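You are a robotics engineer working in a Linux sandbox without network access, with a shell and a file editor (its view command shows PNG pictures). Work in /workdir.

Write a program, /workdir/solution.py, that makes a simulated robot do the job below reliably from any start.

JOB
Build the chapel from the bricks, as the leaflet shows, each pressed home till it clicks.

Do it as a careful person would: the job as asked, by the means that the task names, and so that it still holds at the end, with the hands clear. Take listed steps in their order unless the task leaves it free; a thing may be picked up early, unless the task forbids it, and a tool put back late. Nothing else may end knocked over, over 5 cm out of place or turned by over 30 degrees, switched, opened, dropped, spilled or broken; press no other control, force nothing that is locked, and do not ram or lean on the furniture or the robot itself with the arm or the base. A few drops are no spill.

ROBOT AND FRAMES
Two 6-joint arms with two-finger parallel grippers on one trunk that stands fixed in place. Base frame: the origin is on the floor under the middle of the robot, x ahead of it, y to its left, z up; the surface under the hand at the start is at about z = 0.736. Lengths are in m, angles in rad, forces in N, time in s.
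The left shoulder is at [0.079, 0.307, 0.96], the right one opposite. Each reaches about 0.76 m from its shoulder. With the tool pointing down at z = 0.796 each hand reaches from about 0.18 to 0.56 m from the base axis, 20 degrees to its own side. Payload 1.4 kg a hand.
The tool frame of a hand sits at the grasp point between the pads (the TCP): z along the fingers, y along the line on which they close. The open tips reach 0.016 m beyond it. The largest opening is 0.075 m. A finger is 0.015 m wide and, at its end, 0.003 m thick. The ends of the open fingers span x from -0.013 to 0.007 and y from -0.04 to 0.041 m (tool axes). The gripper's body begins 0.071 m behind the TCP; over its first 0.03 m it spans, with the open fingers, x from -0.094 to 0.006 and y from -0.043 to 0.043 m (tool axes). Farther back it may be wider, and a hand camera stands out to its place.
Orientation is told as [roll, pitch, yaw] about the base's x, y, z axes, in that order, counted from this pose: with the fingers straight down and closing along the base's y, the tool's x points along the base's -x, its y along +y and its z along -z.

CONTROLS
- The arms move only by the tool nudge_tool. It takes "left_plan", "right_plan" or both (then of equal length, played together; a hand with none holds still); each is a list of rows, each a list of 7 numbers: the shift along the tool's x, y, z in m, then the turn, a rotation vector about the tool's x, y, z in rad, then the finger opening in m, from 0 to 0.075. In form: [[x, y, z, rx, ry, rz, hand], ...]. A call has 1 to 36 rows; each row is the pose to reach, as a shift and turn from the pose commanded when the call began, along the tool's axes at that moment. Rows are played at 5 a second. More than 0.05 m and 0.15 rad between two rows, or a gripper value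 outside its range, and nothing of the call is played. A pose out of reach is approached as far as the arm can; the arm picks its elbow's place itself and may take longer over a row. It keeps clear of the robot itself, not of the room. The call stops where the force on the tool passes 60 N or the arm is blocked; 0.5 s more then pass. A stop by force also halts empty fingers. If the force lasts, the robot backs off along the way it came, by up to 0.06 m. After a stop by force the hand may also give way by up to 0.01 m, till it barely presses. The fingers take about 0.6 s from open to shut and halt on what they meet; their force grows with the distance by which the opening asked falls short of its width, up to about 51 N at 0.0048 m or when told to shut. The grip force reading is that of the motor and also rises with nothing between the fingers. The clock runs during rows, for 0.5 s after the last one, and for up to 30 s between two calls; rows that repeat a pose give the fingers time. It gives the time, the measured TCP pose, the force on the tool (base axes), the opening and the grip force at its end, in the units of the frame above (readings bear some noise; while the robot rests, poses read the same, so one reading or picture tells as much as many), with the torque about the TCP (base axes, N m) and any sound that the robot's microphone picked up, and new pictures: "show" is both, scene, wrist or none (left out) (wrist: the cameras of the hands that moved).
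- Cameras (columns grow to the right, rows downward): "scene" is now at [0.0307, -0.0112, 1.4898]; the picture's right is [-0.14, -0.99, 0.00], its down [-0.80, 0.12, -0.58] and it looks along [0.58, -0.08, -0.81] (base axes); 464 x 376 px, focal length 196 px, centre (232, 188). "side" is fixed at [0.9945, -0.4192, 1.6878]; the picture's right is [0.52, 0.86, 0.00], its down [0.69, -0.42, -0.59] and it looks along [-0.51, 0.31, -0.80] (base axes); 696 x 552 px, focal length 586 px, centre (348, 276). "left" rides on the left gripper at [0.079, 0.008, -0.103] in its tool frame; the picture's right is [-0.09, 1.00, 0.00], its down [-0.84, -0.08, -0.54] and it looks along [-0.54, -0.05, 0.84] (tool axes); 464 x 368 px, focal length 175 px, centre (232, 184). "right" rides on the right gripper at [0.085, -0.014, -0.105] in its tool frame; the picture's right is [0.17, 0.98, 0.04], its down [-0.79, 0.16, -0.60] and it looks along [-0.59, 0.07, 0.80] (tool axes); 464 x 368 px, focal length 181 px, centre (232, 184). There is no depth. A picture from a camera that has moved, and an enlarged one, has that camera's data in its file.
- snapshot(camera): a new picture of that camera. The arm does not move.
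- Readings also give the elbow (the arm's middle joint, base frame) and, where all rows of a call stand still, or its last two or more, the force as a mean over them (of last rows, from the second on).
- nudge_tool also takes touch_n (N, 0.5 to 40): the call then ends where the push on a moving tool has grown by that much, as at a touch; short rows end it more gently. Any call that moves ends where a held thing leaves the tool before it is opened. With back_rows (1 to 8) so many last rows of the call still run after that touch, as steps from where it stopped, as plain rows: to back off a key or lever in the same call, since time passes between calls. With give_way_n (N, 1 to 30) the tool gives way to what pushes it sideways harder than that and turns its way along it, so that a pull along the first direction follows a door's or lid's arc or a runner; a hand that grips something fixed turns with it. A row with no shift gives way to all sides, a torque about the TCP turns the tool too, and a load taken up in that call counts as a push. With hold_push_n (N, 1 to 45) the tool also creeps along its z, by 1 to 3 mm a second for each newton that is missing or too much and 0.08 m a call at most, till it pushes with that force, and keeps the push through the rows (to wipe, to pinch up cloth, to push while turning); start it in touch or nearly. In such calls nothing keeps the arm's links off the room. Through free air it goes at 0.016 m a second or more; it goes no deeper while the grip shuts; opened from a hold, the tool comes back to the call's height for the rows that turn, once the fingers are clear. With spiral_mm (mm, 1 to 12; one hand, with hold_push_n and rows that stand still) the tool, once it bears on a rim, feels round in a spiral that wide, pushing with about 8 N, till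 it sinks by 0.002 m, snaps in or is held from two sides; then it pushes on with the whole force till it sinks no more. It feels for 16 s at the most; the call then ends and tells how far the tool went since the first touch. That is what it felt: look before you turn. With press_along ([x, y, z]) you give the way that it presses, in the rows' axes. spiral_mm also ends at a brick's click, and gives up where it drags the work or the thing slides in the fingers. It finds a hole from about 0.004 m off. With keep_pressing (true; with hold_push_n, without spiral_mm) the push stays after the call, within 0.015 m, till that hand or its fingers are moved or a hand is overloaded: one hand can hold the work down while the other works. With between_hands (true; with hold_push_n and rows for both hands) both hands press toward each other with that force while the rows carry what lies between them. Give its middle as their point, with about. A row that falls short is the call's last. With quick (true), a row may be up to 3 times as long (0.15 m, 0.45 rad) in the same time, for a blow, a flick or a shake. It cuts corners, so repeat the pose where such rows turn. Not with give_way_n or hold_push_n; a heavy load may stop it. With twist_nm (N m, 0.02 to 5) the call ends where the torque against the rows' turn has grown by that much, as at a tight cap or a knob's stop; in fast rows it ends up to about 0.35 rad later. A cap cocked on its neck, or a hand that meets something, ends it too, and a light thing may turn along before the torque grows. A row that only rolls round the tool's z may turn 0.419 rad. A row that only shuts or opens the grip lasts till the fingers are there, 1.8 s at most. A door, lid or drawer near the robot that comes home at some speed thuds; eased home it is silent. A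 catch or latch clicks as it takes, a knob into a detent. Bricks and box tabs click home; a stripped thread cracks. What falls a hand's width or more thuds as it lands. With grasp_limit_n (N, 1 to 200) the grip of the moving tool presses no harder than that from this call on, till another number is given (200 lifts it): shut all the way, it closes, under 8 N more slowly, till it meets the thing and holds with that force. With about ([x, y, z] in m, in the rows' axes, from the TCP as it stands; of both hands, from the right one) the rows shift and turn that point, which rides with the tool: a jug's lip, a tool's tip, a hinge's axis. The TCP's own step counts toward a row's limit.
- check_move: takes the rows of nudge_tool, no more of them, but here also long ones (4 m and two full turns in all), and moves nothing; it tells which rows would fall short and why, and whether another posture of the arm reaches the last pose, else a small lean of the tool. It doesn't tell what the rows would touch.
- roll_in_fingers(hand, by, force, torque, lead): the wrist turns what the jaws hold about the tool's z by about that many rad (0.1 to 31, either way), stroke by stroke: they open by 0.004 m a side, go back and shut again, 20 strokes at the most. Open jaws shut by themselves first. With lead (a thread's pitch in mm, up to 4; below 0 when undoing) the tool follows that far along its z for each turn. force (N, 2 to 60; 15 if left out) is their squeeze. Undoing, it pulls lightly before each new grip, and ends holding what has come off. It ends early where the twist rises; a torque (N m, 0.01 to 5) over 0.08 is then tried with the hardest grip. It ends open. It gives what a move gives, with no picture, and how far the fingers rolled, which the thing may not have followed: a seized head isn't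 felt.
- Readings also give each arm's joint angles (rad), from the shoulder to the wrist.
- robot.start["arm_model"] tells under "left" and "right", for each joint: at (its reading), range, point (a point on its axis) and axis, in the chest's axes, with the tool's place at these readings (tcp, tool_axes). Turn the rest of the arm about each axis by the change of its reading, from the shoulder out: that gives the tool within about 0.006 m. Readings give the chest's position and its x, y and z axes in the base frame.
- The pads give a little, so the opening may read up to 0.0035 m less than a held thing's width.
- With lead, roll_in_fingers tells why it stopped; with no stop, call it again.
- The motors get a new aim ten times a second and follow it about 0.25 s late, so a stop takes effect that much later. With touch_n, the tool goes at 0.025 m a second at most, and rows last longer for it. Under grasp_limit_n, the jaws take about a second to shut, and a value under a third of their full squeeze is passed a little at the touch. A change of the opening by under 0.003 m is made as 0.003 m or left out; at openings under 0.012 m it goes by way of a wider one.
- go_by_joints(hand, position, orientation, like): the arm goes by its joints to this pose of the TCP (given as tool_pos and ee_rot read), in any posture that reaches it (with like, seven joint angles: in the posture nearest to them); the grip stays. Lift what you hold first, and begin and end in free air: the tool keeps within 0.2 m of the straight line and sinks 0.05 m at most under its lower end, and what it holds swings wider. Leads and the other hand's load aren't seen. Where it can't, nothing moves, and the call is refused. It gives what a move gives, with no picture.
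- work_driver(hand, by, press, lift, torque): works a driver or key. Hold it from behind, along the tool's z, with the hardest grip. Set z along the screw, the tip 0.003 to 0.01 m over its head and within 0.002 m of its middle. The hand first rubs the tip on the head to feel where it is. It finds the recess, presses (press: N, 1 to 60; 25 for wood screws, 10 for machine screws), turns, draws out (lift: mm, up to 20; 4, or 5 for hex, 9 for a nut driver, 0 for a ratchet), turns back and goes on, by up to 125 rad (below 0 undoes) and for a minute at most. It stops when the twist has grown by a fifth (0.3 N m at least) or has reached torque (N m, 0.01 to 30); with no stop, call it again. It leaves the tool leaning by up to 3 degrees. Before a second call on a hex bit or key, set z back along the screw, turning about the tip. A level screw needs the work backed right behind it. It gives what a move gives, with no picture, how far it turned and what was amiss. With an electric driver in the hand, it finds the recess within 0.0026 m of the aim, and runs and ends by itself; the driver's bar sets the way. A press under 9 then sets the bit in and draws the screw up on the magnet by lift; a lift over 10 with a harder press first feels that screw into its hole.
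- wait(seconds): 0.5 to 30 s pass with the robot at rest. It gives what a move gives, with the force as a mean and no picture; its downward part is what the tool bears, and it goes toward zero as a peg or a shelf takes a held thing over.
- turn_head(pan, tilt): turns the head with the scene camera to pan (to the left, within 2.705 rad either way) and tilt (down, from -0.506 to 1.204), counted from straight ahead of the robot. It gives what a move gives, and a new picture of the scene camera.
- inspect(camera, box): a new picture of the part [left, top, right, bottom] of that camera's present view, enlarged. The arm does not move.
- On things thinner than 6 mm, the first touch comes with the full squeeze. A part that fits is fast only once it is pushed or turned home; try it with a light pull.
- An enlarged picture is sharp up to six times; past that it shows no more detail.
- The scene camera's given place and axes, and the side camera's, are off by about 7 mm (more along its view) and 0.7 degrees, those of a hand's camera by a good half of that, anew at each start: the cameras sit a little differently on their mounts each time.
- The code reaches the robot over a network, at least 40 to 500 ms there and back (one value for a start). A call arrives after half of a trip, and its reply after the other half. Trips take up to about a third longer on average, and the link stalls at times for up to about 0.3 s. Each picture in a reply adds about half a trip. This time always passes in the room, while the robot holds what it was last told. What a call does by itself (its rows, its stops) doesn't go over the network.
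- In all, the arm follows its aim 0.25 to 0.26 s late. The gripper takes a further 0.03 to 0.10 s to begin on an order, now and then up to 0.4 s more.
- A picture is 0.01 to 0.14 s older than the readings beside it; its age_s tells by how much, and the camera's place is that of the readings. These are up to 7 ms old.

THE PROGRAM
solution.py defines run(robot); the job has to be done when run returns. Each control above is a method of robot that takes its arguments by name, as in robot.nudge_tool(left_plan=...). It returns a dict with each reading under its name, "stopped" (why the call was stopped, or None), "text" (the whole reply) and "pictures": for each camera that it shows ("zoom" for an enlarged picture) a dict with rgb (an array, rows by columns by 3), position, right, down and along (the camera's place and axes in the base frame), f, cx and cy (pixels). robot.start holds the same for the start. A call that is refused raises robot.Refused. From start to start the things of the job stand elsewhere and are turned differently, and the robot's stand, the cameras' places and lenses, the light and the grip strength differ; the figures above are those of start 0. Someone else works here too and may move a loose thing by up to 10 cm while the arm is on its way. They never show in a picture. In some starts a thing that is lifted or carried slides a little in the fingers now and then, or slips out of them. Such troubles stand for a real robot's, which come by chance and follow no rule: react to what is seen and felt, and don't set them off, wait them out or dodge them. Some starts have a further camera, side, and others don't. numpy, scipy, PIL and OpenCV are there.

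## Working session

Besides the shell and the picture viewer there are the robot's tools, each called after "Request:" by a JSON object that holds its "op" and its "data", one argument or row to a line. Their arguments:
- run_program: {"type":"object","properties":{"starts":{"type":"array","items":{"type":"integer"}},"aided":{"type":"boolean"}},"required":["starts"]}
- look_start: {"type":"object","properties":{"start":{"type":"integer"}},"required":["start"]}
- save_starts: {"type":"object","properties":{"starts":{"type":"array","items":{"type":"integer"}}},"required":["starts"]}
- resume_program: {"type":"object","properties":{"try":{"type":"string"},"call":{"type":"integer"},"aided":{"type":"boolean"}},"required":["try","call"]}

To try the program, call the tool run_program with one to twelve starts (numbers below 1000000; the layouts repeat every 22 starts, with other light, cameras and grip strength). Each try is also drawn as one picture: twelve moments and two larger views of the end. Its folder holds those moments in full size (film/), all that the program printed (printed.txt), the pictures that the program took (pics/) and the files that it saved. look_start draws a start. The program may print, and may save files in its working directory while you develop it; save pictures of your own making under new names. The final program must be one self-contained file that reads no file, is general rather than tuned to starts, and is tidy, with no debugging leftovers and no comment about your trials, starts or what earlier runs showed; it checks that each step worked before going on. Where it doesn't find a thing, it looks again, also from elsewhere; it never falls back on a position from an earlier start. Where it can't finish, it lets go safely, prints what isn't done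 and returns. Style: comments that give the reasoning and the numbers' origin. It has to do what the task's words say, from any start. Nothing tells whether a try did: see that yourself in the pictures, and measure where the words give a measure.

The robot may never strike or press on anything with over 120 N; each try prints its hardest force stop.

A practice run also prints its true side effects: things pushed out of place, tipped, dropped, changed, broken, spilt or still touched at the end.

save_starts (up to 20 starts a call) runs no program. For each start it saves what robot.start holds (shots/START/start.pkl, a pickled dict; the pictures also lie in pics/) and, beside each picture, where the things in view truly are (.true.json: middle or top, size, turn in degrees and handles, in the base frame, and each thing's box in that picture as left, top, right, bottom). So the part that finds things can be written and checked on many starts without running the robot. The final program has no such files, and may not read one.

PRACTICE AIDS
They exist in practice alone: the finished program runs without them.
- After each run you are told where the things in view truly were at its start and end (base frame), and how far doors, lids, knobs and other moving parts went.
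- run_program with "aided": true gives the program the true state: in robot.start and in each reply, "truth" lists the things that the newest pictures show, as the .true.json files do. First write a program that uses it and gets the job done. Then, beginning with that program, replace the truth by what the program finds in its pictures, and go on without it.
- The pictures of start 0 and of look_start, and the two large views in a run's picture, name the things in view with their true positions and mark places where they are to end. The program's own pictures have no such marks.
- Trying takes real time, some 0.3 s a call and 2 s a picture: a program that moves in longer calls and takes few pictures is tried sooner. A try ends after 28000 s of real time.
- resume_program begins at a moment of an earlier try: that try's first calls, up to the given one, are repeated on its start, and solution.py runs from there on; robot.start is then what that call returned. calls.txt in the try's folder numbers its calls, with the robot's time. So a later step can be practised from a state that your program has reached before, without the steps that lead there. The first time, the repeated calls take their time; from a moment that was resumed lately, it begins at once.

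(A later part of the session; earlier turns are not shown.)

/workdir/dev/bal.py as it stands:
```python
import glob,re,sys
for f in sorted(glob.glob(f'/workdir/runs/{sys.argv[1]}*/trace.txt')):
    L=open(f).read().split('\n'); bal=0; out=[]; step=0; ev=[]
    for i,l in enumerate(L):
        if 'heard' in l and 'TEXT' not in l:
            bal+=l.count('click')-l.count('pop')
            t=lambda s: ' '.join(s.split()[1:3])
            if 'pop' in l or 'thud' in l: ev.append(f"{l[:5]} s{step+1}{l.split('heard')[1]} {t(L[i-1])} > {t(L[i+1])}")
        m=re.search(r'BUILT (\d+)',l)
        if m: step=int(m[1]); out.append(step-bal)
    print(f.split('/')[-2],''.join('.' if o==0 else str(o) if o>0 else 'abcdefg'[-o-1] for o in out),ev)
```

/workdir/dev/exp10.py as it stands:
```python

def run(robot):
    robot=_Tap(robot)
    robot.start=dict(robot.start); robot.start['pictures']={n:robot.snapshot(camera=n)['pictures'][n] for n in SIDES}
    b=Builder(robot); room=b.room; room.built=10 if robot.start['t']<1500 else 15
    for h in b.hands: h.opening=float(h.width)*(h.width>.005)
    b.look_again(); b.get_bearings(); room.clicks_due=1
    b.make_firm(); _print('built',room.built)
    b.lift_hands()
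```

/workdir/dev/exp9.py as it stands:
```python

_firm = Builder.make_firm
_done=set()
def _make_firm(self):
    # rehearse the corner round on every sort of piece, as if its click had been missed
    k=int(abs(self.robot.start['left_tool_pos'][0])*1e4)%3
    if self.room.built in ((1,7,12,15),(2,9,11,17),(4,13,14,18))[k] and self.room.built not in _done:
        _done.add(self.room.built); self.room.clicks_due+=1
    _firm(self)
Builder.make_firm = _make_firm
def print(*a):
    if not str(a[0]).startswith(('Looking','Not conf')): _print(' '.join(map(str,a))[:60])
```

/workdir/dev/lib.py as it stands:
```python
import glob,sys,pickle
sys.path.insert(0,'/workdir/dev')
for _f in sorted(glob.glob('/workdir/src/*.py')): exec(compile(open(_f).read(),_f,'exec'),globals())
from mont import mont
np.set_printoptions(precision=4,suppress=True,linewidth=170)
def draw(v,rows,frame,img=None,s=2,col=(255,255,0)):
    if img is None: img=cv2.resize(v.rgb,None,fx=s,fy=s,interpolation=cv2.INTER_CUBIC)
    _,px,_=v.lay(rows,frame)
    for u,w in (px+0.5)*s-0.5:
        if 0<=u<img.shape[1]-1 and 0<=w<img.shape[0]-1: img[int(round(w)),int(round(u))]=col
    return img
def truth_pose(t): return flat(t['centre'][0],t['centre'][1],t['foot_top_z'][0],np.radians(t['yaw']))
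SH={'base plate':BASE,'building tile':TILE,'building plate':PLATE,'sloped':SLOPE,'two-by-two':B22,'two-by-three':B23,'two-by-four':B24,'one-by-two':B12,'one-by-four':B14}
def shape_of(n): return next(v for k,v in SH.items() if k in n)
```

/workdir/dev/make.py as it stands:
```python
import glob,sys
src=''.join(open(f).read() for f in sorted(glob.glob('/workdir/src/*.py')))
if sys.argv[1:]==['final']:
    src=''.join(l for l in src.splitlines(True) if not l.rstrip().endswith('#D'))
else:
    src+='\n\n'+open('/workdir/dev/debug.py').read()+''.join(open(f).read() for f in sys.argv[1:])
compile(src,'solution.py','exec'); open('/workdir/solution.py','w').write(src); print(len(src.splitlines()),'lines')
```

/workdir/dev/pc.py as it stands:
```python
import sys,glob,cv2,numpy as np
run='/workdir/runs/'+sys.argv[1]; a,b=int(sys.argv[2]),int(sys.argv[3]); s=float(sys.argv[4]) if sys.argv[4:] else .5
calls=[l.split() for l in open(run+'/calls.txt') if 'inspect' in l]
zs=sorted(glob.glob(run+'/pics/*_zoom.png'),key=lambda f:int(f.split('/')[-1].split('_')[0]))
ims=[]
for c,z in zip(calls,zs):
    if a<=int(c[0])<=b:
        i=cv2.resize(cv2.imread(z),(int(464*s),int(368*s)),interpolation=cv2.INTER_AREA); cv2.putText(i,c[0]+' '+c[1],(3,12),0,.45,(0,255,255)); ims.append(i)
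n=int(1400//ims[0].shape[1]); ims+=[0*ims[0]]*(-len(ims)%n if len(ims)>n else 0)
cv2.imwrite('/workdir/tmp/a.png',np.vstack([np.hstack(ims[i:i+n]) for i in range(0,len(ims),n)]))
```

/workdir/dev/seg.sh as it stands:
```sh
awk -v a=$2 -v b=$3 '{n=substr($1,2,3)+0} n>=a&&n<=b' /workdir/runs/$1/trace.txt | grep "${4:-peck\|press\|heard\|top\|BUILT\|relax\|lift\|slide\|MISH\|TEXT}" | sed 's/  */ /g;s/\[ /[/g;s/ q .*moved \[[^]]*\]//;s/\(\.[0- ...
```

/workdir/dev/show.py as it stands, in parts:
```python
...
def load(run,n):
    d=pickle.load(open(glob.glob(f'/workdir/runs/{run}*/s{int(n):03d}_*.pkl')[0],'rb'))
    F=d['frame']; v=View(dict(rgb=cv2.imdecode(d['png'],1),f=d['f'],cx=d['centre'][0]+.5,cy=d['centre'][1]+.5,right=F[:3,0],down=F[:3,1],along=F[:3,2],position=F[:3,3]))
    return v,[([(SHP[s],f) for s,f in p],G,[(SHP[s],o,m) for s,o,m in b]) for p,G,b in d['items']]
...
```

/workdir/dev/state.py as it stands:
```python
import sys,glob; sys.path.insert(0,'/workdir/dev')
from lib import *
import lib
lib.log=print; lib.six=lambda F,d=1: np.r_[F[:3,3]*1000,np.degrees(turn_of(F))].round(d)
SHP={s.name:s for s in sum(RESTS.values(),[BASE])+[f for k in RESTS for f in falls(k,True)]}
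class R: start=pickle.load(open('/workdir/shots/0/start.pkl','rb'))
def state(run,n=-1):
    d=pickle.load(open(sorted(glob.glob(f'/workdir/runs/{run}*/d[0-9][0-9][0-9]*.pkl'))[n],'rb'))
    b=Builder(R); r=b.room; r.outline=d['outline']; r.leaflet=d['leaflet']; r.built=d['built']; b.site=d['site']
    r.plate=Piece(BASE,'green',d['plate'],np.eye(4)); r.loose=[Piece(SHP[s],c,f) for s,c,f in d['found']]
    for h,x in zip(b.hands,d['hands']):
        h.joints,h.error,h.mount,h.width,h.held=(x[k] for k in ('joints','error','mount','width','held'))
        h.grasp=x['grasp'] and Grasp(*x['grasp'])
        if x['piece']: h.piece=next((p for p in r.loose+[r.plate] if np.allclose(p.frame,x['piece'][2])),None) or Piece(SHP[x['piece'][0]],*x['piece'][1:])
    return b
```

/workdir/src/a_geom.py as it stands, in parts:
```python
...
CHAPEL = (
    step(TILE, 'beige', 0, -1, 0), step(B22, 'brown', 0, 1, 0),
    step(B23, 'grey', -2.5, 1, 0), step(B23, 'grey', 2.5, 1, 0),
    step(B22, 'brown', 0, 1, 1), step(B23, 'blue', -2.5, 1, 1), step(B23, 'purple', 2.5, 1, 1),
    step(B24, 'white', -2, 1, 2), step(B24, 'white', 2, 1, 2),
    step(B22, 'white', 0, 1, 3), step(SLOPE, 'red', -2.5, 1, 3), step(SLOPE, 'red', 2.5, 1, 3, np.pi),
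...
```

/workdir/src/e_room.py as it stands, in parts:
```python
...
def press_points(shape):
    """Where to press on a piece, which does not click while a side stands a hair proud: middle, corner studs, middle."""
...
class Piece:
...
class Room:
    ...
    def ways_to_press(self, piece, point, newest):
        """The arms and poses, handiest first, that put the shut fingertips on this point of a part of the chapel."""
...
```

View /workdir/tmp/a.png

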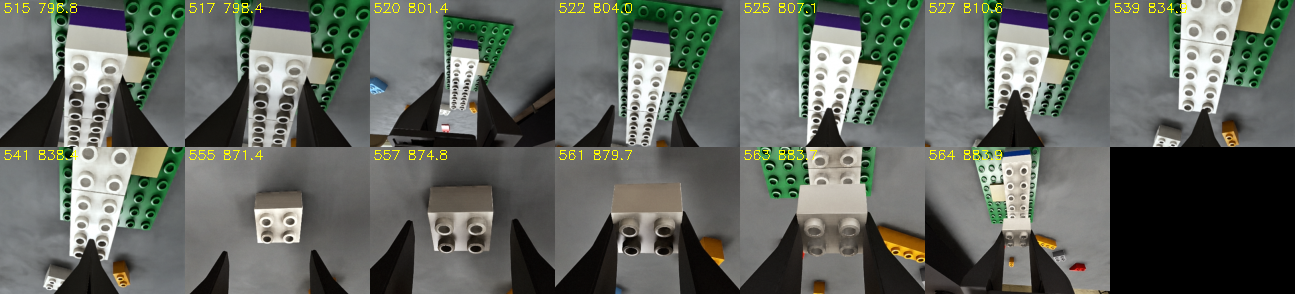

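```bash
cd /workdir && awk '$1>=480&&$1<=526{printf "%s:%.1f%s ",$1,$2-p,substr($4,1,1)} {p=$2}' runs/045_start90/calls.txt; echo; sed -i "s/^class R: start=/class R: Refused=KeyError; start=/" dev/state.py; python3 - <<'E'
import sys; sys.path.insert(0,'/workdir/dev')
from state import *
b=state('047_start99'); r=b.room; r.loose=[]
for built in range(11,19):
    r.built=built; out=[]
    for k in (10,11):
        if k>=built: continue
        sh,c,slot=CHAPEL[k]; p=Piece(sh,c,r.plate.frame@slot,slot)
        out.append([len(r.ways_to_press(p,pt,k==built-1)) for pt in (press_points(sh)[0],(-.008,0,.013))])
    sh,c,slot=CHAPEL[built-1]; p=Piece(sh,c,r.plate.frame@slot,slot)
    print(built,out,[len(r.ways_to_press(p,pt,True)) for pt in press_points(sh)])
E
sed -i "s/room.built=10 if robot.start\['t'\]<1500 else 15/room.built=9/" dev/exp10.py; python3 dev/make.py dev/exp10.py
```

```text
480:1.6n 481:1.4n 482:0.3i 483:2.1n 484:0.1i 485:3.8n 486:0.1i 487:3.3n 488:0.1i 489:1.6n 490:2.0n 491:2.0n 492:0.0i 493:4.1n 494:0.1i 495:0.1i 496:4.1n 497:0.1i 498:3.7n 499:0.1i 500:3.8n 501:0.0i 502:3.8n 503:0.1i 504:3.7n 505:0.1i 506:2.9n 507:0.1i 508:3.0n 509:0.0i 510:3.0n 511:0.0i 512:3.4n 513:0.1i 514:3.5n 515:0.1i 516:1.5n 517:0.1i 518:1.6n 519:1.4n 520:0.0i 521:2.5n 522:0.1i 523:1.7n 524:1.4n 525:0.0i 526:3.4n 
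11 [[2, 2]] [2, 2, 2, 2, 2, 2]
12 [[4, 4], [2, 2]] [2, 2, 2, 2, 2, 2]
13 [[4, 4], [4, 4]] [4, 4, 4, 4, 4, 4]
14 [[4, 4], [4, 4]] [4, 4, 4, 4, 4, 4]
15 [[3, 3], [3, 3]] [2, 2, 2, 2, 2, 2]
16 [[1, 1], [1, 1]] [2, 2, 2, 2, 2, 2]
17 [[0, 0], [0, 0]] [2, 2, 2, 2, 2, 2]
18 [[0, 0], [0, 0]] [2, 2, 1, 2, 2, 2]
2722 lines
```

Request:
{"op": "resume_program", "data": {
  "try": "045_start90",
  "call": 550
}}

```text
start 90: the program ran to its end; ended at 1141 s after 182 calls; force stops 0; side effects: none; picture: runs/054_start90/film.png
truly, at the start (base frame, m): green base plate middle [0.422, 0.015, 0.751], turned 93.0 degrees; beige two-by-two building tile middle [0.564, 0.038, 0.749], turned 155.0 degrees; brown two-by-two brick middle [0.277, -0.092, 0.758], turned -11.0 degrees; grey two-by-three brick middle [0.365, 0.496, 0.758], turned 149.0 degrees; grey two-by-three brick middle [0.455, 0.299, 0.758], turned -98.0 degrees; blue two-by-three brick middle [0.449, -0.345, 0.758], turned -74.0 degrees; brown two-by-two brick middle [0.585, 0.241, 0.758], turned 98.0 degrees; purple two-by-three brick middle [0.605, -0.029, 0.758], turned -139.0 degrees; white two-by-four brick middle [0.374, -0.386, 0.758], turned -137.0 degrees; white two-by-four brick middle [0.515, -0.149, 0.758], turned -159.0 degrees; red two-by-three sloped brick middle [0.453, 0.447, 0.758], turned -108.0 degrees; white two-by-two brick middle [0.618, 0.079, 0.758], turned -164.0 degrees; red two-by-three sloped brick middle [0.542, -0.312, 0.758], turned -173.0 degrees; light blue two-by-two brick middle [0.543, 0.094, 0.758], turned -66.0 degrees; red two-by-two building plate middle [0.285, -0.153, 0.751], turned 72.0 degrees; yellow one-by-two brick middle [0.309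, -0.251, 0.758], turned -97.0 degrees
truly, at the end (base frame, m): green base plate middle [0.331, 0.016, 0.751], turned 88.0 degrees; beige two-by-two building tile middle [0.315, 0.017, 0.756], turned 88.0 degrees; brown two-by-two brick middle [0.347, 0.015, 0.764], turned -2.0 degrees; grey two-by-three brick middle [0.345, -0.025, 0.764], turned 88.0 degrees; grey two-by-three brick middle [0.349, 0.055, 0.764], turned 88.0 degrees; blue two-by-three brick middle [0.349, 0.055, 0.783], turned 88.0 degrees; brown two-by-two brick middle [0.347, 0.015, 0.783], turned -2.0 degrees; purple two-by-three brick middle [0.345, -0.025, 0.783], turned -92.0 degrees; white two-by-four brick middle [0.346, -0.017, 0.802], turned -92.0 degrees; white two-by-four brick middle [0.348, 0.047, 0.802], turned -92.0 degrees; red two-by-three sloped brick middle [0.398, 0.393, 0.758], turned -84.0 degrees; white two-by-two brick middle [0.391, 0.203, 0.758], turned 162.0 degrees; red two-by-three sloped brick middle [0.543, -0.303, 0.758], turned -101.0 degrees; light blue two-by-two brick middle [0.543, 0.094, 0.758], turned -66.0 degrees; red two-by-two building plate middle [0.285, -0.153, 0.751], turned 72.0 degrees; yellow one-by-two brick middle [0.309, -0.251, 0.758], turned -97.0 degrees
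Not confirmed: a click is still missing after piece 9 of 18.
built 9
```

```bash
cd /workdir; grep "firm\|top [15]\|heard\|BUILT\|CRASH\|Error\|Mishap\|TEXT" runs/054_start90/trace.txt | sed 's/  */ /g;s/\[ /[/g' | cut -c1-100 | head -40
```

```text
[006] firm 0 white 2x4 brick left [-0. 0. 23.3]
[008] top 15 [-0.2, -0.3, 16.8] 1 [-1.36 -2.89 17.75]
[012] top 54 [-1.0, 0.0, 17.1] 1 [-1.56 -2.83 17.64]
[013] firm 0 white 2x4 brick left [-23.9 -7.9 23.3]
[015] top 15 [0.3, 0.0, 16.0] 1 [-25.25 -9.69 22.27]
[019] top 54 [-0.3, 1.4, 17.0] 1 [-25.56 -9.63 22.15]
[020] firm 0 white 2x4 brick left [23.9 7.9 23.3]
[023] top 15 [0.0, 0.5, 16.3] 1 [22.91 7.32 22.36]
[027] top 54 [-1.8, 1.1, 15.1] 1 [22.69 6.9 22.25]
[028] firm 0 white 2x4 brick left [-23.9 7.9 23.3]
[030] top 15 [-0.1, -0.4, 16.6] 1 [-23.58 6. 22.29]
[034] top 54 [-1.1, -0.7, 16.9] 1 [-23.51 6.02 22.2 ]
[035] firm 0 white 2x4 brick left [23.9 -7.9 23.3]
[037] top 15 [1.6, -0.2, 15.7] 1 [23.6 -10.7 22.62]
[041] top 54 [-0.7, 0.7, 15.6] 1 [23.75 -11.09 22.52]
[042] firm 0 white 2x4 brick left [-0. 0. 23.3]
[044] top 15 [0.1, 0.7, 14.4] 1 [-1.03 -1.5 17.92]
[048] top 54 [-1.3, 0.2, 15.9] 1 [-1.14 -1.4 17.82]
[049] firm 1 white 2x4 brick left [-0. 0. 23.3]
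[051] top 15 [-1.2, 0.5, 16.2] 1 [-0.61 -2. 18.72]
[055] top 54 [-1.0, 0.7, 15.1] 1 [-0.39 -2.29 18.72]
[056] BUILT 9 white 2x4 brick t 1139.30 due 1
```

```bash
cd /workdir && cat > solution.py <<'E'
def run(robot):
    print('heard:', robot.start.get('heard'))
E
python3 - <<'E'
import glob,json,numpy as np
run='/workdir/runs/045_start90'
calls=[l.split() for l in open(run+'/calls.txt') if 'inspect' in l]
zs=sorted(glob.glob(run+'/pics/*_zoom.json'),key=lambda f:int(f.split('/')[-1].split('_')[0]))
for c,z in zip(calls,zs):
    if 496<int(c[0])<518: print(c[0],json.load(open(z))['position'])
E
python3 dev/pc.py 045_start90 497 517 .5
```

```text
497 [0.3486, -0.1366, 0.8964]
499 [0.3516, -0.1306, 0.8962]
501 [0.3527, -0.1295, 0.8963]
503 [0.3524, -0.1303, 0.8959]
505 [0.3539, -0.1283, 0.8958]
507 [0.3537, -0.1283, 0.8957]
509 [0.3538, -0.1285, 0.8931]
511 [0.3537, -0.1282, 0.8929]
513 [0.3538, -0.1285, 0.8927]
515 [0.354, -0.129, 0.8925]
517 [0.3549, -0.129, 0.8939]
```

View /workdir/tmp/a.png

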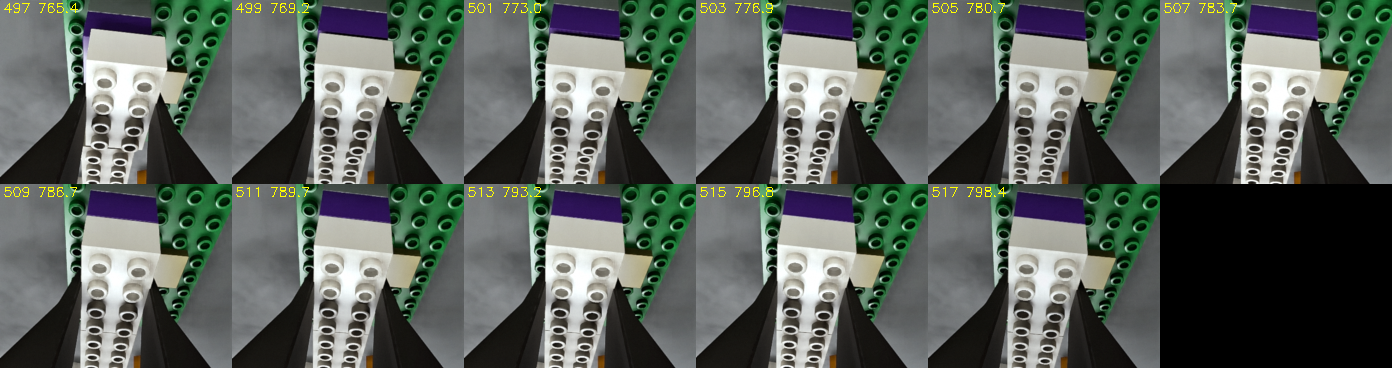

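Request:
{"op": "resume_program", "data": {
  "try": "045_start90",
  "call": 508
}}

```text
start 90: the program ran to its end; ended at 787 s after 0 calls; force stops 0; side effects: chapel is still touched; picture: runs/055_start90/film.png
truly, at the start (base frame, m): green base plate middle [0.422, 0.015, 0.751], turned 93.0 degrees; beige two-by-two building tile middle [0.564, 0.038, 0.749], turned 155.0 degrees; brown two-by-two brick middle [0.277, -0.092, 0.758], turned -11.0 degrees; grey two-by-three brick middle [0.365, 0.496, 0.758], turned 149.0 degrees; grey two-by-three brick middle [0.455, 0.299, 0.758], turned -98.0 degrees; blue two-by-three brick middle [0.449, -0.345, 0.758], turned -74.0 degrees; brown two-by-two brick middle [0.585, 0.241, 0.758], turned 98.0 degrees; purple two-by-three brick middle [0.605, -0.029, 0.758], turned -139.0 degrees; white two-by-four brick middle [0.374, -0.386, 0.758], turned -137.0 degrees; white two-by-four brick middle [0.515, -0.149, 0.758], turned -159.0 degrees; red two-by-three sloped brick middle [0.453, 0.447, 0.758], turned -108.0 degrees; white two-by-two brick middle [0.618, 0.079, 0.758], turned -164.0 degrees; red two-by-three sloped brick middle [0.542, -0.312, 0.758], turned -173.0 degrees; light blue two-by-two brick middle [0.543, 0.094, 0.758], turned -66.0 degrees; red two-by-two building plate middle [0.285, -0.153, 0.751], turned 72.0 degrees; yellow one-by-two brick middle [0.309, -0.251, 0.758], turned -97.0 degrees
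truly, at the end (base frame, m): green base plate middle [0.331, 0.016, 0.751], turned 88.0 degrees; beige two-by-two building tile middle [0.315, 0.017, 0.756], turned 88.0 degrees; brown two-by-two brick middle [0.347, 0.015, 0.764], turned -2.0 degrees; grey two-by-three brick middle [0.346, -0.025, 0.764], turned 88.0 degrees; grey two-by-three brick middle [0.349, 0.055, 0.764], turned 88.0 degrees; blue two-by-three brick middle [0.349, 0.055, 0.783], turned 88.0 degrees; brown two-by-two brick middle [0.347, 0.015, 0.783], turned -2.0 degrees; purple two-by-three brick middle [0.346, -0.025, 0.783], turned -92.0 degrees; white two-by-four brick middle [0.346, -0.017, 0.803], turned -92.0 degrees; white two-by-four brick middle [0.349, 0.047, 0.803], turned -92.0 degrees; red two-by-three sloped brick middle [0.398, 0.393, 0.758], turned -84.0 degrees; white two-by-two brick middle [0.391, 0.203, 0.758], turned 162.0 degrees; red two-by-three sloped brick middle [0.543, -0.303, 0.758], turned -101.0 degrees; light blue two-by-two brick middle [0.543, 0.094, 0.758], turned -66.0 degrees; red two-by-two building plate middle [0.285, -0.153, 0.751], turned 72.0 degrees; yellow one-by-two brick middle [0.309, -0.251, 0.758], turned -97.0 degrees
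heard: None
```

```bash
cd /workdir; bash dev/seg.sh 042_start76 209 232 "peck\|press\|heard\|top\|BUILT" 90;  bash dev/seg.sh 042_start68 96 103 "peck\|press\|heard\|top\|BUILT" 90; bash dev/seg.sh 047_start98 229 236 "peck\|press\|heard\|top\|BUILT" 90
```

```text
[212] peck 0 123456 [-2.7 0.5 4.2 0.3 -0.2 -0.5 ] [-2.3 0.5 4.6 ] 
[213] peck 1 1234 [1.1 0.9 4.2 0.0 -0.0 0.0] [1.5 0.9 4.5] 
[214] peck 2 1234 [-0.6 0.6 4.0 0.1 -0.0 -0.2] [-0.2 0.6 4.4] 
[214] heard 'pop'
[215] press 15 [-0.7 0.5 4.1 0.1 -0.1 -0.2] [-0.3 0.5 4.4] 4.7 [-0.1, 0.6, 14.6] 2 
[216] press 25 [-0.5 0.6 4.0 0.0 -0.0 -0.1] [-0.1 0.5 4.3] 4.5 [-1.3, 1.0, 16.1] 2 
[218] peck 3 1234 [-2.2 -1.1 4.0 -0.0 0.0 -0.3] [-1.8 -1.1 4.4] 
[219] peck 4 1234 [-0.9 1.8 4.0 0.2 -0.0 -0.4] [-0.4 1.8 4.4] 
[220] peck 5 1234 [-0.9 0.4 4.0 0.2 -0.0 -0.3] [-0.4 0.4 4.4] 
[221] press 15 [-1.0 0.4 4. 0.2 -0.0 -0.3] [-0.5 0.4 4.4] 5.0 [0.3, 0.5, 16.5] 2 
[222] press 25 [-1.1 0.4 4.0 0.1 -0.1 -0.3] [-0.6 0.4 4.5 ] 5.0 [-1.0, -0.3, 15.6] 2 
[224] peck 6 234 [-2.1 -1.6 4. -0.0 0.0 -0.3] [-1.5 -1.7 4.5] 
[225] peck 7 1234 [-0.1 -0.3 2.8 -0.0 0.1 0.2] [0.5 -0.3 3.3] 
[225] heard 'click'
[226] press 15 [-0.0 -0.1 -0.3 0.0 0.2 0.3] [0.5 -0.2 0.1] -0.3 [0.1, 0.6, 12.5] 1 
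[227] press 25 [-0.1 -0.1 -0.4 0.1 0.2 0.3] [0.4 -0.2 0.0] -0.3 [-1.2, 0.5, 16.2] 1 
[228] press 36 [-0.1 -0.2 -0.3 0.0 0.2 0.3] [0.5 -0.2 0.2 ] -0.2 [-1.9, 0.5, 17.4] 1 
[229] press 46 [-0.1 -0.1 -0.3 0.0 0.2 0.3] [0.5 -0.2 0.1] -0.2 [-1.3, 0.1, 17.7] 1 
[230] press 54 [-0.1 -0.2 -0.4 0.0 0.3 0.3] [0.4 -0.2 0.1 ] -0.3 [-1.0, 0.3, 16.1] 1 

[096] peck 0 123456 [-3.1 -2.4 3.7 0.8 0.0 -0. ] [-2.2 -2.5 4.6 ] 
[097] peck 1 1234 [-0.6 1.0 3.8 0.4 0.2 0.1 ] [0.3 0.9 4.7] 
[098] peck 2 1234 [-1.4 2.1 3.8 0.6 0.1 -0.0] [-0.5 2.0 4.6] 
[099] peck 3 1234 [-1.0 0.1 -0.3 0.5 0.1 0.1] [-0.1 0.0 0.4] 
[099] heard 'pop, click'
[100] press 15 [-1.0 0.0 -0.4 0.6 0.1 0.1] [-0.1 0. 0.4 ] 0.5 [-1.7, 2.1, 12.3] 1 
[101] press 25 [-0.9 0.1 -0.3 0.6 0.1 0.1] [-0.0 0.0 0.4] 0.4 [-2.6, 2.3, 15.5] 1 
[102] press 36 [-1. 0.0 -0.4 0.6 0.2 0.1] [-0.0 -0.0 0.3] 0.4 [-1.3, 1.7, 16.5] 1 
[103] press 46 [-0.9 0.1 -0.4 0.5 0.2 0.1] [-0.0 0.0 0.3] 0.3 [-3.1, 0.8, 16.7] 1 

[230] peck 0 123456 [-5.9 3.3 3.5 0.1 0.4 -0.0] [-6.9 3.2 4.6 ] 
[231] peck 1 1234 [-0.3 0.4 3.4 0.0 0.3 0.0] [-1.3 0.3 4.4] 
[231] heard 'pop'
[232] peck 2 1234 [-0.4 0.7 3.5 0.2 0.5 0.0] [-1.5 0.5 4.5] 
[233] peck 3 1234 [-0.6 0.6 3.4 0.1 0.4 0.0] [-1.6 0.4 4.4] 
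[234] peck 4 1234 [-0.4 1.4 3.5 0.2 0.5 0.1] [-1.5 1.3 4.5] 
[234] heard 'click'
[235] peck 5 1234 [0.6 0.8 3.3 0.1 0.3 0.1] [-0.5 0.7 4.4] 
[236] peck 6 234 [0.7 0.7 3.3 0.0 0.3 0.1] [-0.4 0.6 4.4] 
```

```bash
cd /workdir && python3 dev/make.py dev/exp9.py
```

```text
2725 lines
```

Request:
{"op": "run_program", "data": {
  "starts": [99,102,103,104,105,106]
}}

```text
start 99: the program ran to its end; ended at 2782 s after 1614 calls; force stops 0; side effects: none; picture: runs/056_start99/film.png
truly, at the start (base frame, m): green base plate middle [0.624, -0.023, 0.755], turned 116.0 degrees; beige two-by-two building tile middle [0.415, -0.253, 0.753], turned 74.0 degrees; brown two-by-two brick middle [0.439, -0.376, 0.761], turned -164.0 degrees; grey two-by-three brick middle [0.562, -0.529, 0.761], turned -79.0 degrees; grey two-by-three brick middle [0.308, 0.152, 0.761], turned 107.0 degrees; blue two-by-three brick middle [0.598, -0.263, 0.761], turned 83.0 degrees; brown two-by-two brick middle [0.775, 0.197, 0.761], turned 44.0 degrees; purple two-by-three brick middle [0.791, 0.293, 0.761], turned -162.0 degrees; white two-by-four brick middle [0.448, -0.134, 0.761], turned -137.0 degrees; white two-by-four brick middle [0.402, -0.003, 0.761], turned -158.0 degrees; red two-by-three sloped brick middle [0.688, -0.44, 0.761], turned -95.0 degrees; white two-by-two brick middle [0.582, -0.358, 0.761], turned 173.0 degrees; red two-by-three sloped brick middle [0.382, 0.172, 0.761], turned -170.0 degrees; light blue two-by-two brick middle [0.475, -0.23, 0.761], turned 8.0 degrees; red two-by-two building plate middle [0.68, -0.191, 0.755], turned -24.0 degrees; yellow one-by-two brick middle [0.487, 0.317, 0.761], turned 24.0 degrees
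truly, at the end (base frame, m): green base plate middle [0.333, -0.02, 0.755], turned 90.0 degrees; beige two-by-two building tile middle [0.317, -0.02, 0.759], turned -180.0 degrees; brown two-by-two brick middle [0.349, -0.02, 0.768], turned -90.0 degrees; grey two-by-three brick middle [0.349, -0.06, 0.768], turned 90.0 degrees; grey two-by-three brick middle [0.349, 0.02, 0.768], turned 90.0 degrees; blue two-by-three brick middle [0.349, 0.02, 0.787], turned -90.0 degrees; brown two-by-two brick middle [0.349, -0.02, 0.787], turned 0.0 degrees; purple two-by-three brick middle [0.349, -0.06, 0.787], turned 90.0 degrees; white two-by-four brick middle [0.349, -0.052, 0.806], turned -90.0 degrees; white two-by-four brick middle [0.349, 0.012, 0.806], turned 90.0 degrees; red two-by-three sloped brick middle [0.349, -0.06, 0.825], turned -90.0 degrees; white two-by-two brick middle [0.349, -0.02, 0.825], turned -90.0 degrees; red two-by-three sloped brick middle [0.349, 0.02, 0.825], turned 90.0 degrees; light blue two-by-two brick middle [0.349, -0.02, 0.845], turned 0.0 degrees; red two-by-two building plate middle [0.349, -0.02, 0.857], turned 0.0 degrees; yellow one-by-two brick middle [0.341, -0.02, 0.928], turned -90.0 degrees
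The chapel is built.

start 102: the program ran to its end; ended at 2999 s after 1821 calls; force stops 0; side effects: none; picture: runs/056_start102/film.png
truly, at the start (base frame, m): green base plate middle [0.293, -0.137, 0.749], turned 148.0 degrees; beige two-by-two building tile middle [0.273, -0.232, 0.747], turned -152.0 degrees; brown two-by-two brick middle [0.593, 0.238, 0.756], turned 59.0 degrees; grey two-by-three brick middle [0.395, -0.217, 0.756], turned 139.0 degrees; grey two-by-three brick middle [0.324, -0.004, 0.756], turned -124.0 degrees; blue two-by-three brick middle [0.668, 0.314, 0.756], turned 44.0 degrees; brown two-by-two brick middle [0.334, 0.144, 0.756], turned 34.0 degrees; purple two-by-three brick middle [0.517, -0.14, 0.756], turned 164.0 degrees; white two-by-four brick middle [0.434, -0.097, 0.756], turned 12.0 degrees; white two-by-four brick middle [0.645, 0.119, 0.756], turned -18.0 degrees; red two-by-three sloped brick middle [0.479, -0.444, 0.756], turned 57.0 degrees; white two-by-two brick middle [0.548, -0.331, 0.756], turned 122.0 degrees; red two-by-three sloped brick middle [0.597, -0.11, 0.756], turned -61.0 degrees; light blue two-by-two brick middle [0.427, -0.019, 0.756], turned 147.0 degrees; red two-by-two building plate middle [0.59, -0.26, 0.749], turned 113.0 degrees; yellow one-by-two brick middle [0.501, 0.084, 0.756], turned -29.0 degrees
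truly, at the end (base frame, m): green base plate middle [0.334, 0.019, 0.749], turned 92.0 degrees; beige two-by-two building tile middle [0.318, 0.018, 0.754], turned -178.0 degrees; brown two-by-two brick middle [0.35, 0.02, 0.781], turned 2.0 degrees; grey two-by-three brick middle [0.349, 0.06, 0.762], turned -88.0 degrees; grey two-by-three brick middle [0.352, -0.02, 0.762], turned -88.0 degrees; blue two-by-three brick middle [0.349, 0.06, 0.781], turned -88.0 degrees; brown two-by-two brick middle [0.35, 0.02, 0.762], turned 92.0 degrees; purple two-by-three brick middle [0.352, -0.02, 0.781], turned -88.0 degrees; white two-by-four brick middle [0.349, 0.052, 0.801], turned 92.0 degrees; white two-by-four brick middle [0.351, -0.012, 0.801], turned -88.0 degrees; red two-by-three sloped brick middle [0.352, -0.02, 0.82], turned -88.0 degrees; white two-by-two brick middle [0.35, 0.02, 0.82], turned -178.0 degrees; red two-by-three sloped brick middle [0.349, 0.06, 0.82], turned 92.0 degrees; light blue two-by-two brick middle [0.35, 0.02, 0.839], turned -178.0 degrees; red two-by-two building plate middle [0.35, 0.02, 0.852], turned -88.0 degrees; yellow one-by-two brick middle [0.342, 0.019, 0.865], turned -88.0 degrees
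The chapel is built.

start 103: the program ran to its end; ended at 2608 s after 1409 calls; force stops 2, the hardest at 60 N; side effects: none; picture: runs/056_start103/film.png
truly, at the start (base frame, m): green base plate middle [0.464, -0.041, 0.737], turned 66.0 degrees; beige two-by-two building tile middle [0.555, -0.111, 0.735], turned -108.0 degrees; brown two-by-two brick middle [0.595, 0.039, 0.743], turned 71.0 degrees; grey two-by-three brick middle [0.313, -0.415, 0.743], turned 46.0 degrees; grey two-by-three brick middle [0.367, -0.256, 0.743], turned -26.0 degrees; blue two-by-three brick middle [0.522, -0.329, 0.743], turned 64.0 degrees; brown two-by-two brick middle [0.305, -0.042, 0.743], turned 112.0 degrees; purple two-by-three brick middle [0.488, -0.184, 0.743], turned -170.0 degrees; white two-by-four brick middle [0.303, 0.308, 0.743], turned -41.0 degrees; white two-by-four brick middle [0.628, -0.025, 0.743], turned -173.0 degrees; red two-by-three sloped brick middle [0.364, -0.341, 0.743], turned 76.0 degrees; white two-by-two brick middle [0.609, 0.217, 0.743], turned -113.0 degrees; red two-by-three sloped brick middle [0.618, -0.219, 0.743], turned -63.0 degrees; light blue two-by-two brick middle [0.467, 0.121, 0.743], turned 77.0 degrees; red two-by-two building plate middle [0.624, -0.139, 0.737], turned -168.0 degrees; yellow one-by-two brick middle [0.543, -0.051, 0.743], turned -116.0 degrees
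truly, at the end (base frame, m): green base plate middle [0.4, 0.003, 0.737], turned 90.0 degrees; beige two-by-two building tile middle [0.384, 0.003, 0.741], turned 0.0 degrees; brown two-by-two brick middle [0.416, 0.003, 0.769], turned 90.0 degrees; grey two-by-three brick middle [0.416, -0.037, 0.75], turned 90.0 degrees; grey two-by-three brick middle [0.416, 0.043, 0.75], turned 90.0 degrees; blue two-by-three brick middle [0.416, 0.043, 0.769], turned 90.0 degrees; brown two-by-two brick middle [0.416, 0.003, 0.75], turned 180.0 degrees; purple two-by-three brick middle [0.415, -0.037, 0.769], turned -90.0 degrees; white two-by-four brick middle [0.416, -0.029, 0.788], turned -90.0 degrees; white two-by-four brick middle [0.416, 0.035, 0.788], turned -90.0 degrees; red two-by-three sloped brick middle [0.415, -0.037, 0.807], turned -90.0 degrees; white two-by-two brick middle [0.416, 0.003, 0.807], turned -91.0 degrees; red two-by-three sloped brick middle [0.416, 0.043, 0.807], turned 90.0 degrees; light blue two-by-two brick middle [0.416, 0.003, 0.827], turned 0.0 degrees; red two-by-two building plate middle [0.416, 0.003, 0.839], turned 179.0 degrees; yellow one-by-two brick middle [0.408, 0.003, 0.852], turned -91.0 degrees
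The chapel is built.

start 104: the program ran to its end; ended at 2527 s after 1626 calls; force stops 0; side effects: none; picture: runs/056_start104/film.png
truly, at the start (base frame, m): green base plate middle [0.344, -0.069, 0.75], turned -118.0 degrees; beige two-by-two building tile middle [0.411, -0.429, 0.748], turned 11.0 degrees; brown two-by-two brick middle [0.343, -0.379, 0.756], turned -3.0 degrees; grey two-by-three brick middle [0.522, -0.183, 0.756], turned -160.0 degrees; grey two-by-three brick middle [0.447, 0.12, 0.756], turned -123.0 degrees; blue two-by-three brick middle [0.476, 0.006, 0.756], turned -95.0 degrees; brown two-by-two brick middle [0.792, 0.353, 0.756], turned -149.0 degrees; purple two-by-three brick middle [0.548, -0.095, 0.756], turned -122.0 degrees; white two-by-four brick middle [0.335, 0.089, 0.756], turned -108.0 degrees; white two-by-four brick middle [0.661, 0.046, 0.756], turned -76.0 degrees; red two-by-three sloped brick middle [0.552, 0.088, 0.756], turned 83.0 degrees; white two-by-two brick middle [0.506, -0.283, 0.756], turned -140.0 degrees; red two-by-three sloped brick middle [0.564, 0.01, 0.756], turned 86.0 degrees; light blue two-by-two brick middle [0.476, -0.13, 0.756], turned 152.0 degrees; red two-by-two building plate middle [0.438, -0.183, 0.75], turned 68.0 degrees; yellow one-by-two brick middle [0.603, -0.045, 0.756], turned 126.0 degrees
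truly, at the end (base frame, m): green base plate middle [0.343, -0.048, 0.75], turned -90.0 degrees; beige two-by-two building tile middle [0.327, -0.048, 0.754], turned 90.0 degrees; brown two-by-two brick middle [0.359, -0.048, 0.763], turned 91.0 degrees; grey two-by-three brick middle [0.36, -0.088, 0.763], turned -90.0 degrees; grey two-by-three brick middle [0.359, -0.008, 0.763], turned 90.0 degrees; blue two-by-three brick middle [0.359, -0.008, 0.782], turned -89.0 degrees; brown two-by-two brick middle [0.359, -0.048, 0.782], turned 90.0 degrees; purple two-by-three brick middle [0.36, -0.088, 0.782], turned -90.0 degrees; white two-by-four brick middle [0.359, -0.016, 0.801], turned -89.0 degrees; white two-by-four brick middle [0.36, -0.08, 0.801], turned 90.0 degrees; red two-by-three sloped brick middle [0.359, -0.008, 0.82], turned 91.0 degrees; white two-by-two brick middle [0.359, -0.048, 0.82], turned -90.0 degrees; red two-by-three sloped brick middle [0.36, -0.088, 0.82], turned -90.0 degrees; light blue two-by-two brick middle [0.359, -0.048, 0.84], turned 91.0 degrees; red two-by-two building plate middle [0.359, -0.048, 0.852], turned 91.0 degrees; yellow one-by-two brick middle [0.351, -0.048, 0.884], turned -90.0 degrees
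The chapel is built.

start 105: the program ran to its end; ended at 2298 s after 1483 calls; force stops 0; side effects: none; picture: runs/056_start105/film.png
truly, at the start (base frame, m): green base plate middle [0.442, -0.087, 0.746], turned -100.0 degrees; beige two-by-two building tile middle [0.605, -0.353, 0.744], turned 68.0 degrees; brown two-by-two brick middle [0.619, -0.525, 0.752], turned 11.0 degrees; grey two-by-three brick middle [0.534, -0.259, 0.752], turned -66.0 degrees; grey two-by-three brick middle [0.602, -0.019, 0.752], turned -51.0 degrees; blue two-by-three brick middle [0.297, -0.467, 0.752], turned 175.0 degrees; brown two-by-two brick middle [0.42, 0.192, 0.752], turned 4.0 degrees; purple two-by-three brick middle [0.668, 0.222, 0.752], turned 75.0 degrees; white two-by-four brick middle [0.523, 0.034, 0.752], turned -157.0 degrees; white two-by-four brick middle [0.394, 0.314, 0.752], turned -149.0 degrees; red two-by-three sloped brick middle [0.423, -0.221, 0.752], turned -89.0 degrees; white two-by-two brick middle [0.64, -0.152, 0.752], turned 1.0 degrees; red two-by-three sloped brick middle [0.364, -0.223, 0.752], turned -84.0 degrees; light blue two-by-two brick middle [0.691, 0.016, 0.752], turned -108.0 degrees; red two-by-two building plate middle [0.421, -0.413, 0.746], turned -132.0 degrees; yellow one-by-two brick middle [0.44, 0.13, 0.752], turned 171.0 degrees
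truly, at the end (base frame, m): green base plate middle [0.346, -0.013, 0.746], turned -93.0 degrees; beige two-by-two building tile middle [0.33, -0.012, 0.75], turned 177.0 degrees; brown two-by-two brick middle [0.362, -0.013, 0.778], turned 87.0 degrees; grey two-by-three brick middle [0.36, -0.053, 0.759], turned 87.0 degrees; grey two-by-three brick middle [0.364, 0.026, 0.759], turned 87.0 degrees; blue two-by-three brick middle [0.364, 0.026, 0.778], turned 87.0 degrees; brown two-by-two brick middle [0.362, -0.013, 0.759], turned -93.0 degrees; purple two-by-three brick middle [0.36, -0.053, 0.778], turned 87.0 degrees; white two-by-four brick middle [0.364, 0.018, 0.797], turned -93.0 degrees; white two-by-four brick middle [0.36, -0.045, 0.797], turned 87.0 degrees; red two-by-three sloped brick middle [0.36, -0.053, 0.816], turned -93.0 degrees; white two-by-two brick middle [0.362, -0.013, 0.816], turned 87.0 degrees; red two-by-three sloped brick middle [0.364, 0.026, 0.816], turned 87.0 degrees; light blue two-by-two brick middle [0.362, -0.013, 0.835], turned -93.0 degrees; red two-by-two building plate middle [0.362, -0.013, 0.848], turned -3.0 degrees; yellow one-by-two brick middle [0.354, -0.013, 0.861], turned 87.0 degrees
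The chapel is built.

start 106: the program ran to its end; ended at 2456 s after 1524 calls; force stops 0; side effects: none; picture: runs/056_start106/film.png
truly, at the start (base frame, m): green base plate middle [0.593, -0.12, 0.742], turned 163.0 degrees; beige two-by-two building tile middle [0.347, -0.297, 0.74], turned 174.0 degrees; brown two-by-two brick middle [0.48, -0.251, 0.748], turned 119.0 degrees; grey two-by-three brick middle [0.577, -0.25, 0.748], turned -105.0 degrees; grey two-by-three brick middle [0.658, 0.057, 0.748], turned -45.0 degrees; blue two-by-three brick middle [0.396, -0.64, 0.748], turned 168.0 degrees; brown two-by-two brick middle [0.479, -0.024, 0.748], turned 140.0 degrees; purple two-by-three brick middle [0.555, -0.388, 0.748], turned 28.0 degrees; white two-by-four brick middle [0.297, -0.407, 0.748], turned -6.0 degrees; white two-by-four brick middle [0.461, -0.329, 0.748], turned 46.0 degrees; red two-by-three sloped brick middle [0.285, -0.29, 0.748], turned 37.0 degrees; white two-by-two brick middle [0.416, -0.116, 0.748], turned -77.0 degrees; red two-by-three sloped brick middle [0.304, -0.556, 0.748], turned 90.0 degrees; light blue two-by-two brick middle [0.427, 0.132, 0.748], turned -23.0 degrees; red two-by-two building plate middle [0.403, -0.202, 0.742], turned 70.0 degrees; yellow one-by-two brick middle [0.371, 0.158, 0.748], turned -48.0 degrees
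truly, at the end (base frame, m): green base plate middle [0.344, 0.011, 0.742], turned 92.0 degrees; beige two-by-two building tile middle [0.328, 0.01, 0.746], turned -88.0 degrees; brown two-by-two brick middle [0.36, 0.011, 0.774], turned -178.0 degrees; grey two-by-three brick middle [0.362, -0.029, 0.755], turned -88.0 degrees; grey two-by-three brick middle [0.359, 0.051, 0.755], turned -88.0 degrees; blue two-by-three brick middle [0.359, 0.051, 0.774], turned -88.0 degrees; brown two-by-two brick middle [0.36, 0.011, 0.755], turned 92.0 degrees; purple two-by-three brick middle [0.362, -0.029, 0.774], turned 92.0 degrees; white two-by-four brick middle [0.361, -0.021, 0.793], turned -88.0 degrees; white two-by-four brick middle [0.359, 0.043, 0.793], turned 92.0 degrees; red two-by-three sloped brick middle [0.359, 0.051, 0.812], turned 92.0 degrees; white two-by-two brick middle [0.36, 0.011, 0.812], turned 2.0 degrees; red two-by-three sloped brick middle [0.362, -0.029, 0.812], turned -88.0 degrees; light blue two-by-two brick middle [0.36, 0.011, 0.831], turned -178.0 degrees; red two-by-two building plate middle [0.36, 0.011, 0.844], turned 92.0 degrees; yellow one-by-two brick middle [0.352, 0.011, 0.857], turned -88.0 degrees
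The chapel is built.
```

```bash
cd /workdir; python3 dev/bal.py 056; for f in runs/056*/trace.txt; do echo $f $(grep "BUILT.*due [1-9]" $f | awk '{print $3}'); grep -B1 -h "MISHAP\|stopped in\|CRASH" $f | sed 's/  */ /g' | cut -c1-100; done; python3 dev/late.py 056 | grep " T[0-9]"
```

```text
056_start102 .................. ["[313] s9 'click, pop' press 46 > press 54", "[346] s11 'pop' top 15 > firm 0", "[502] s14 'pop, click' peck 14 > peck 15", "[506] s14 'pop' peck 18 > peck 19"]
056_start103 .................. ["[466] s17 'pop, click' TEXT nudge_tool > top 36"]
056_start104 .................. ["[481] s16 'thud' TEXT nudge_tool > trouble the"]
056_start105 .................. []
056_start106 .................. ["[477] s16 'pop' lift test > lift test"]
056_start99 .................. []
runs/056_start102/trace.txt 1 7 12 14 15
runs/056_start103/trace.txt 2 9 11 17
[253] top 46 [-0.9, 0.3, 15.8] 1 [23.84 3.31 21.85]
[254] TEXT nudge_tool stopped in row 9 (left hand): the arm was blocked (hand on something outside);
--
[319] top 46 [-0.4, -0.8, 17.3] 1 [-4.65 1.11 13.66]
[320] TEXT nudge_tool stopped in row 9 (right hand): the arm was blocked (hand on something outside)
--
[328] top 46 [-0.3, -0.2, 15.2] 1 [-15.86 -7.74 9.64]
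[329] TEXT nudge_tool stopped in row 10 (right hand): the arm was blocked (hand on something outside
--
[335] top 46 [-1.5, -0.9, 14.0] 1 [16.62 7.33 22.37]
[336] TEXT nudge_tool stopped in row 10 (right hand): the arm was blocked (hand on something outside
--
[342] top 46 [0.8, 1.6, 14.7] 1 [-12.18 7.24 10.64]
[343] TEXT nudge_tool stopped in row 8 (right hand): the arm was blocked (hand on something outside)
--
[356] top 46 [-1.6, 0.3, 15.2] 1 [-1.95 0.5 14.71]
[357] TEXT nudge_tool stopped in row 10 (right hand): the arm was blocked (hand on something outside
--
[465] top 25 [-0.5, -0.5, 15.6] 1 [-0.09 -0.8 20.02]
[466] TEXT nudge_tool stopped in row 6 (left hand): the force on the tool passed its limit at 60 N (
--
[501] top 36 [1.2, -1.1, 13.9] 1 [-0.66 -0.56 19.78]
[502] TEXT nudge_tool stopped in row 5 (left hand): the force on the tool passed its limit at 60 N (
runs/056_start104/trace.txt 4 13 14 18
[052] sight white 2x4 brick 0.21 [19.1 2.2 13.9 1.4 -0.2 0.4]
[053] MISHAP the white 2x4 brick is not where it was seen
--
[235] held 0.89 [-0.1 -0.1 -0.7 0.2 -0.9 -0.5]
[236] TEXT nudge_tool stopped in row 5 (right hand): the held thing left the tool; the commanded pos
[236] trouble the white 2x4 brick slipped out of the right hand
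[236] MISHAP the white 2x4 brick slipped out of the right hand
--
[461] width 14.70 [-1.8 -0. 0.6 -0.2 0.3 -0. ]
[461] TEXT nudge_tool stopped in row 7 (right hand): the held thing left the tool; the commanded pos
[461] MISHAP the yellow 1x2 brick slipped out of the right hand
--
[480] held 0.90 [ 0.1 0.1 0.2 0.3 -0.7 -0.3]
[481] TEXT nudge_tool stopped in row 16 (right hand): the held thing left the tool; the commanded po
--
[481] trouble the yellow 1x2 brick slipped out of the right hand
[481] MISHAP the yellow 1x2 brick slipped out of the right hand
--
[485] set down yellow 1x2 brick [ 400. -200.]
[485] TEXT nudge_tool stopped in row 7 (right hand): the held thing left the tool; the commanded pos
[485] MISHAP the yellow 1x2 brick slipped out of the right hand
runs/056_start105/trace.txt 2 9 11 17
[267] top 46 [-0.4, 0.3, 16.0] 1 [24.99 4.01 23.75]
[268] TEXT nudge_tool stopped in row 11 (left hand): the arm was blocked (hand on something outside)
runs/056_start106/trace.txt 4 13 14 18
runs/056_start99/trace.txt 4 13 14 18
    056_start102 s9 15:3.05 25:2.78 36:0.07 46:0.00 54:0.00*P T15* tilt [ 0.8 -0.2  0.3]
    056_start102 s14 15:0.15 25:0.13 36:0.19 46:0.15 54:0.00 T15* tilt [ 0.9 -1.7  0.1]
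    056_start106 s16 15:0.19 25:0.11 36:0.02 46:0.00 54:0.05 LP T15** tilt [ 0.4 -0.7 -0.2]
    056_start99 s8 15:2.84 25:0.23 36:0.19 46:0.15 54:0.00 T15* tilt [ 0.9 -0.4  0.1]
    056_start99 s12 15:2.19 25:0.10 36:0.15 46:0.07 54:0.00 T36* tilt [ 0.5  0.2 -0.5]
```

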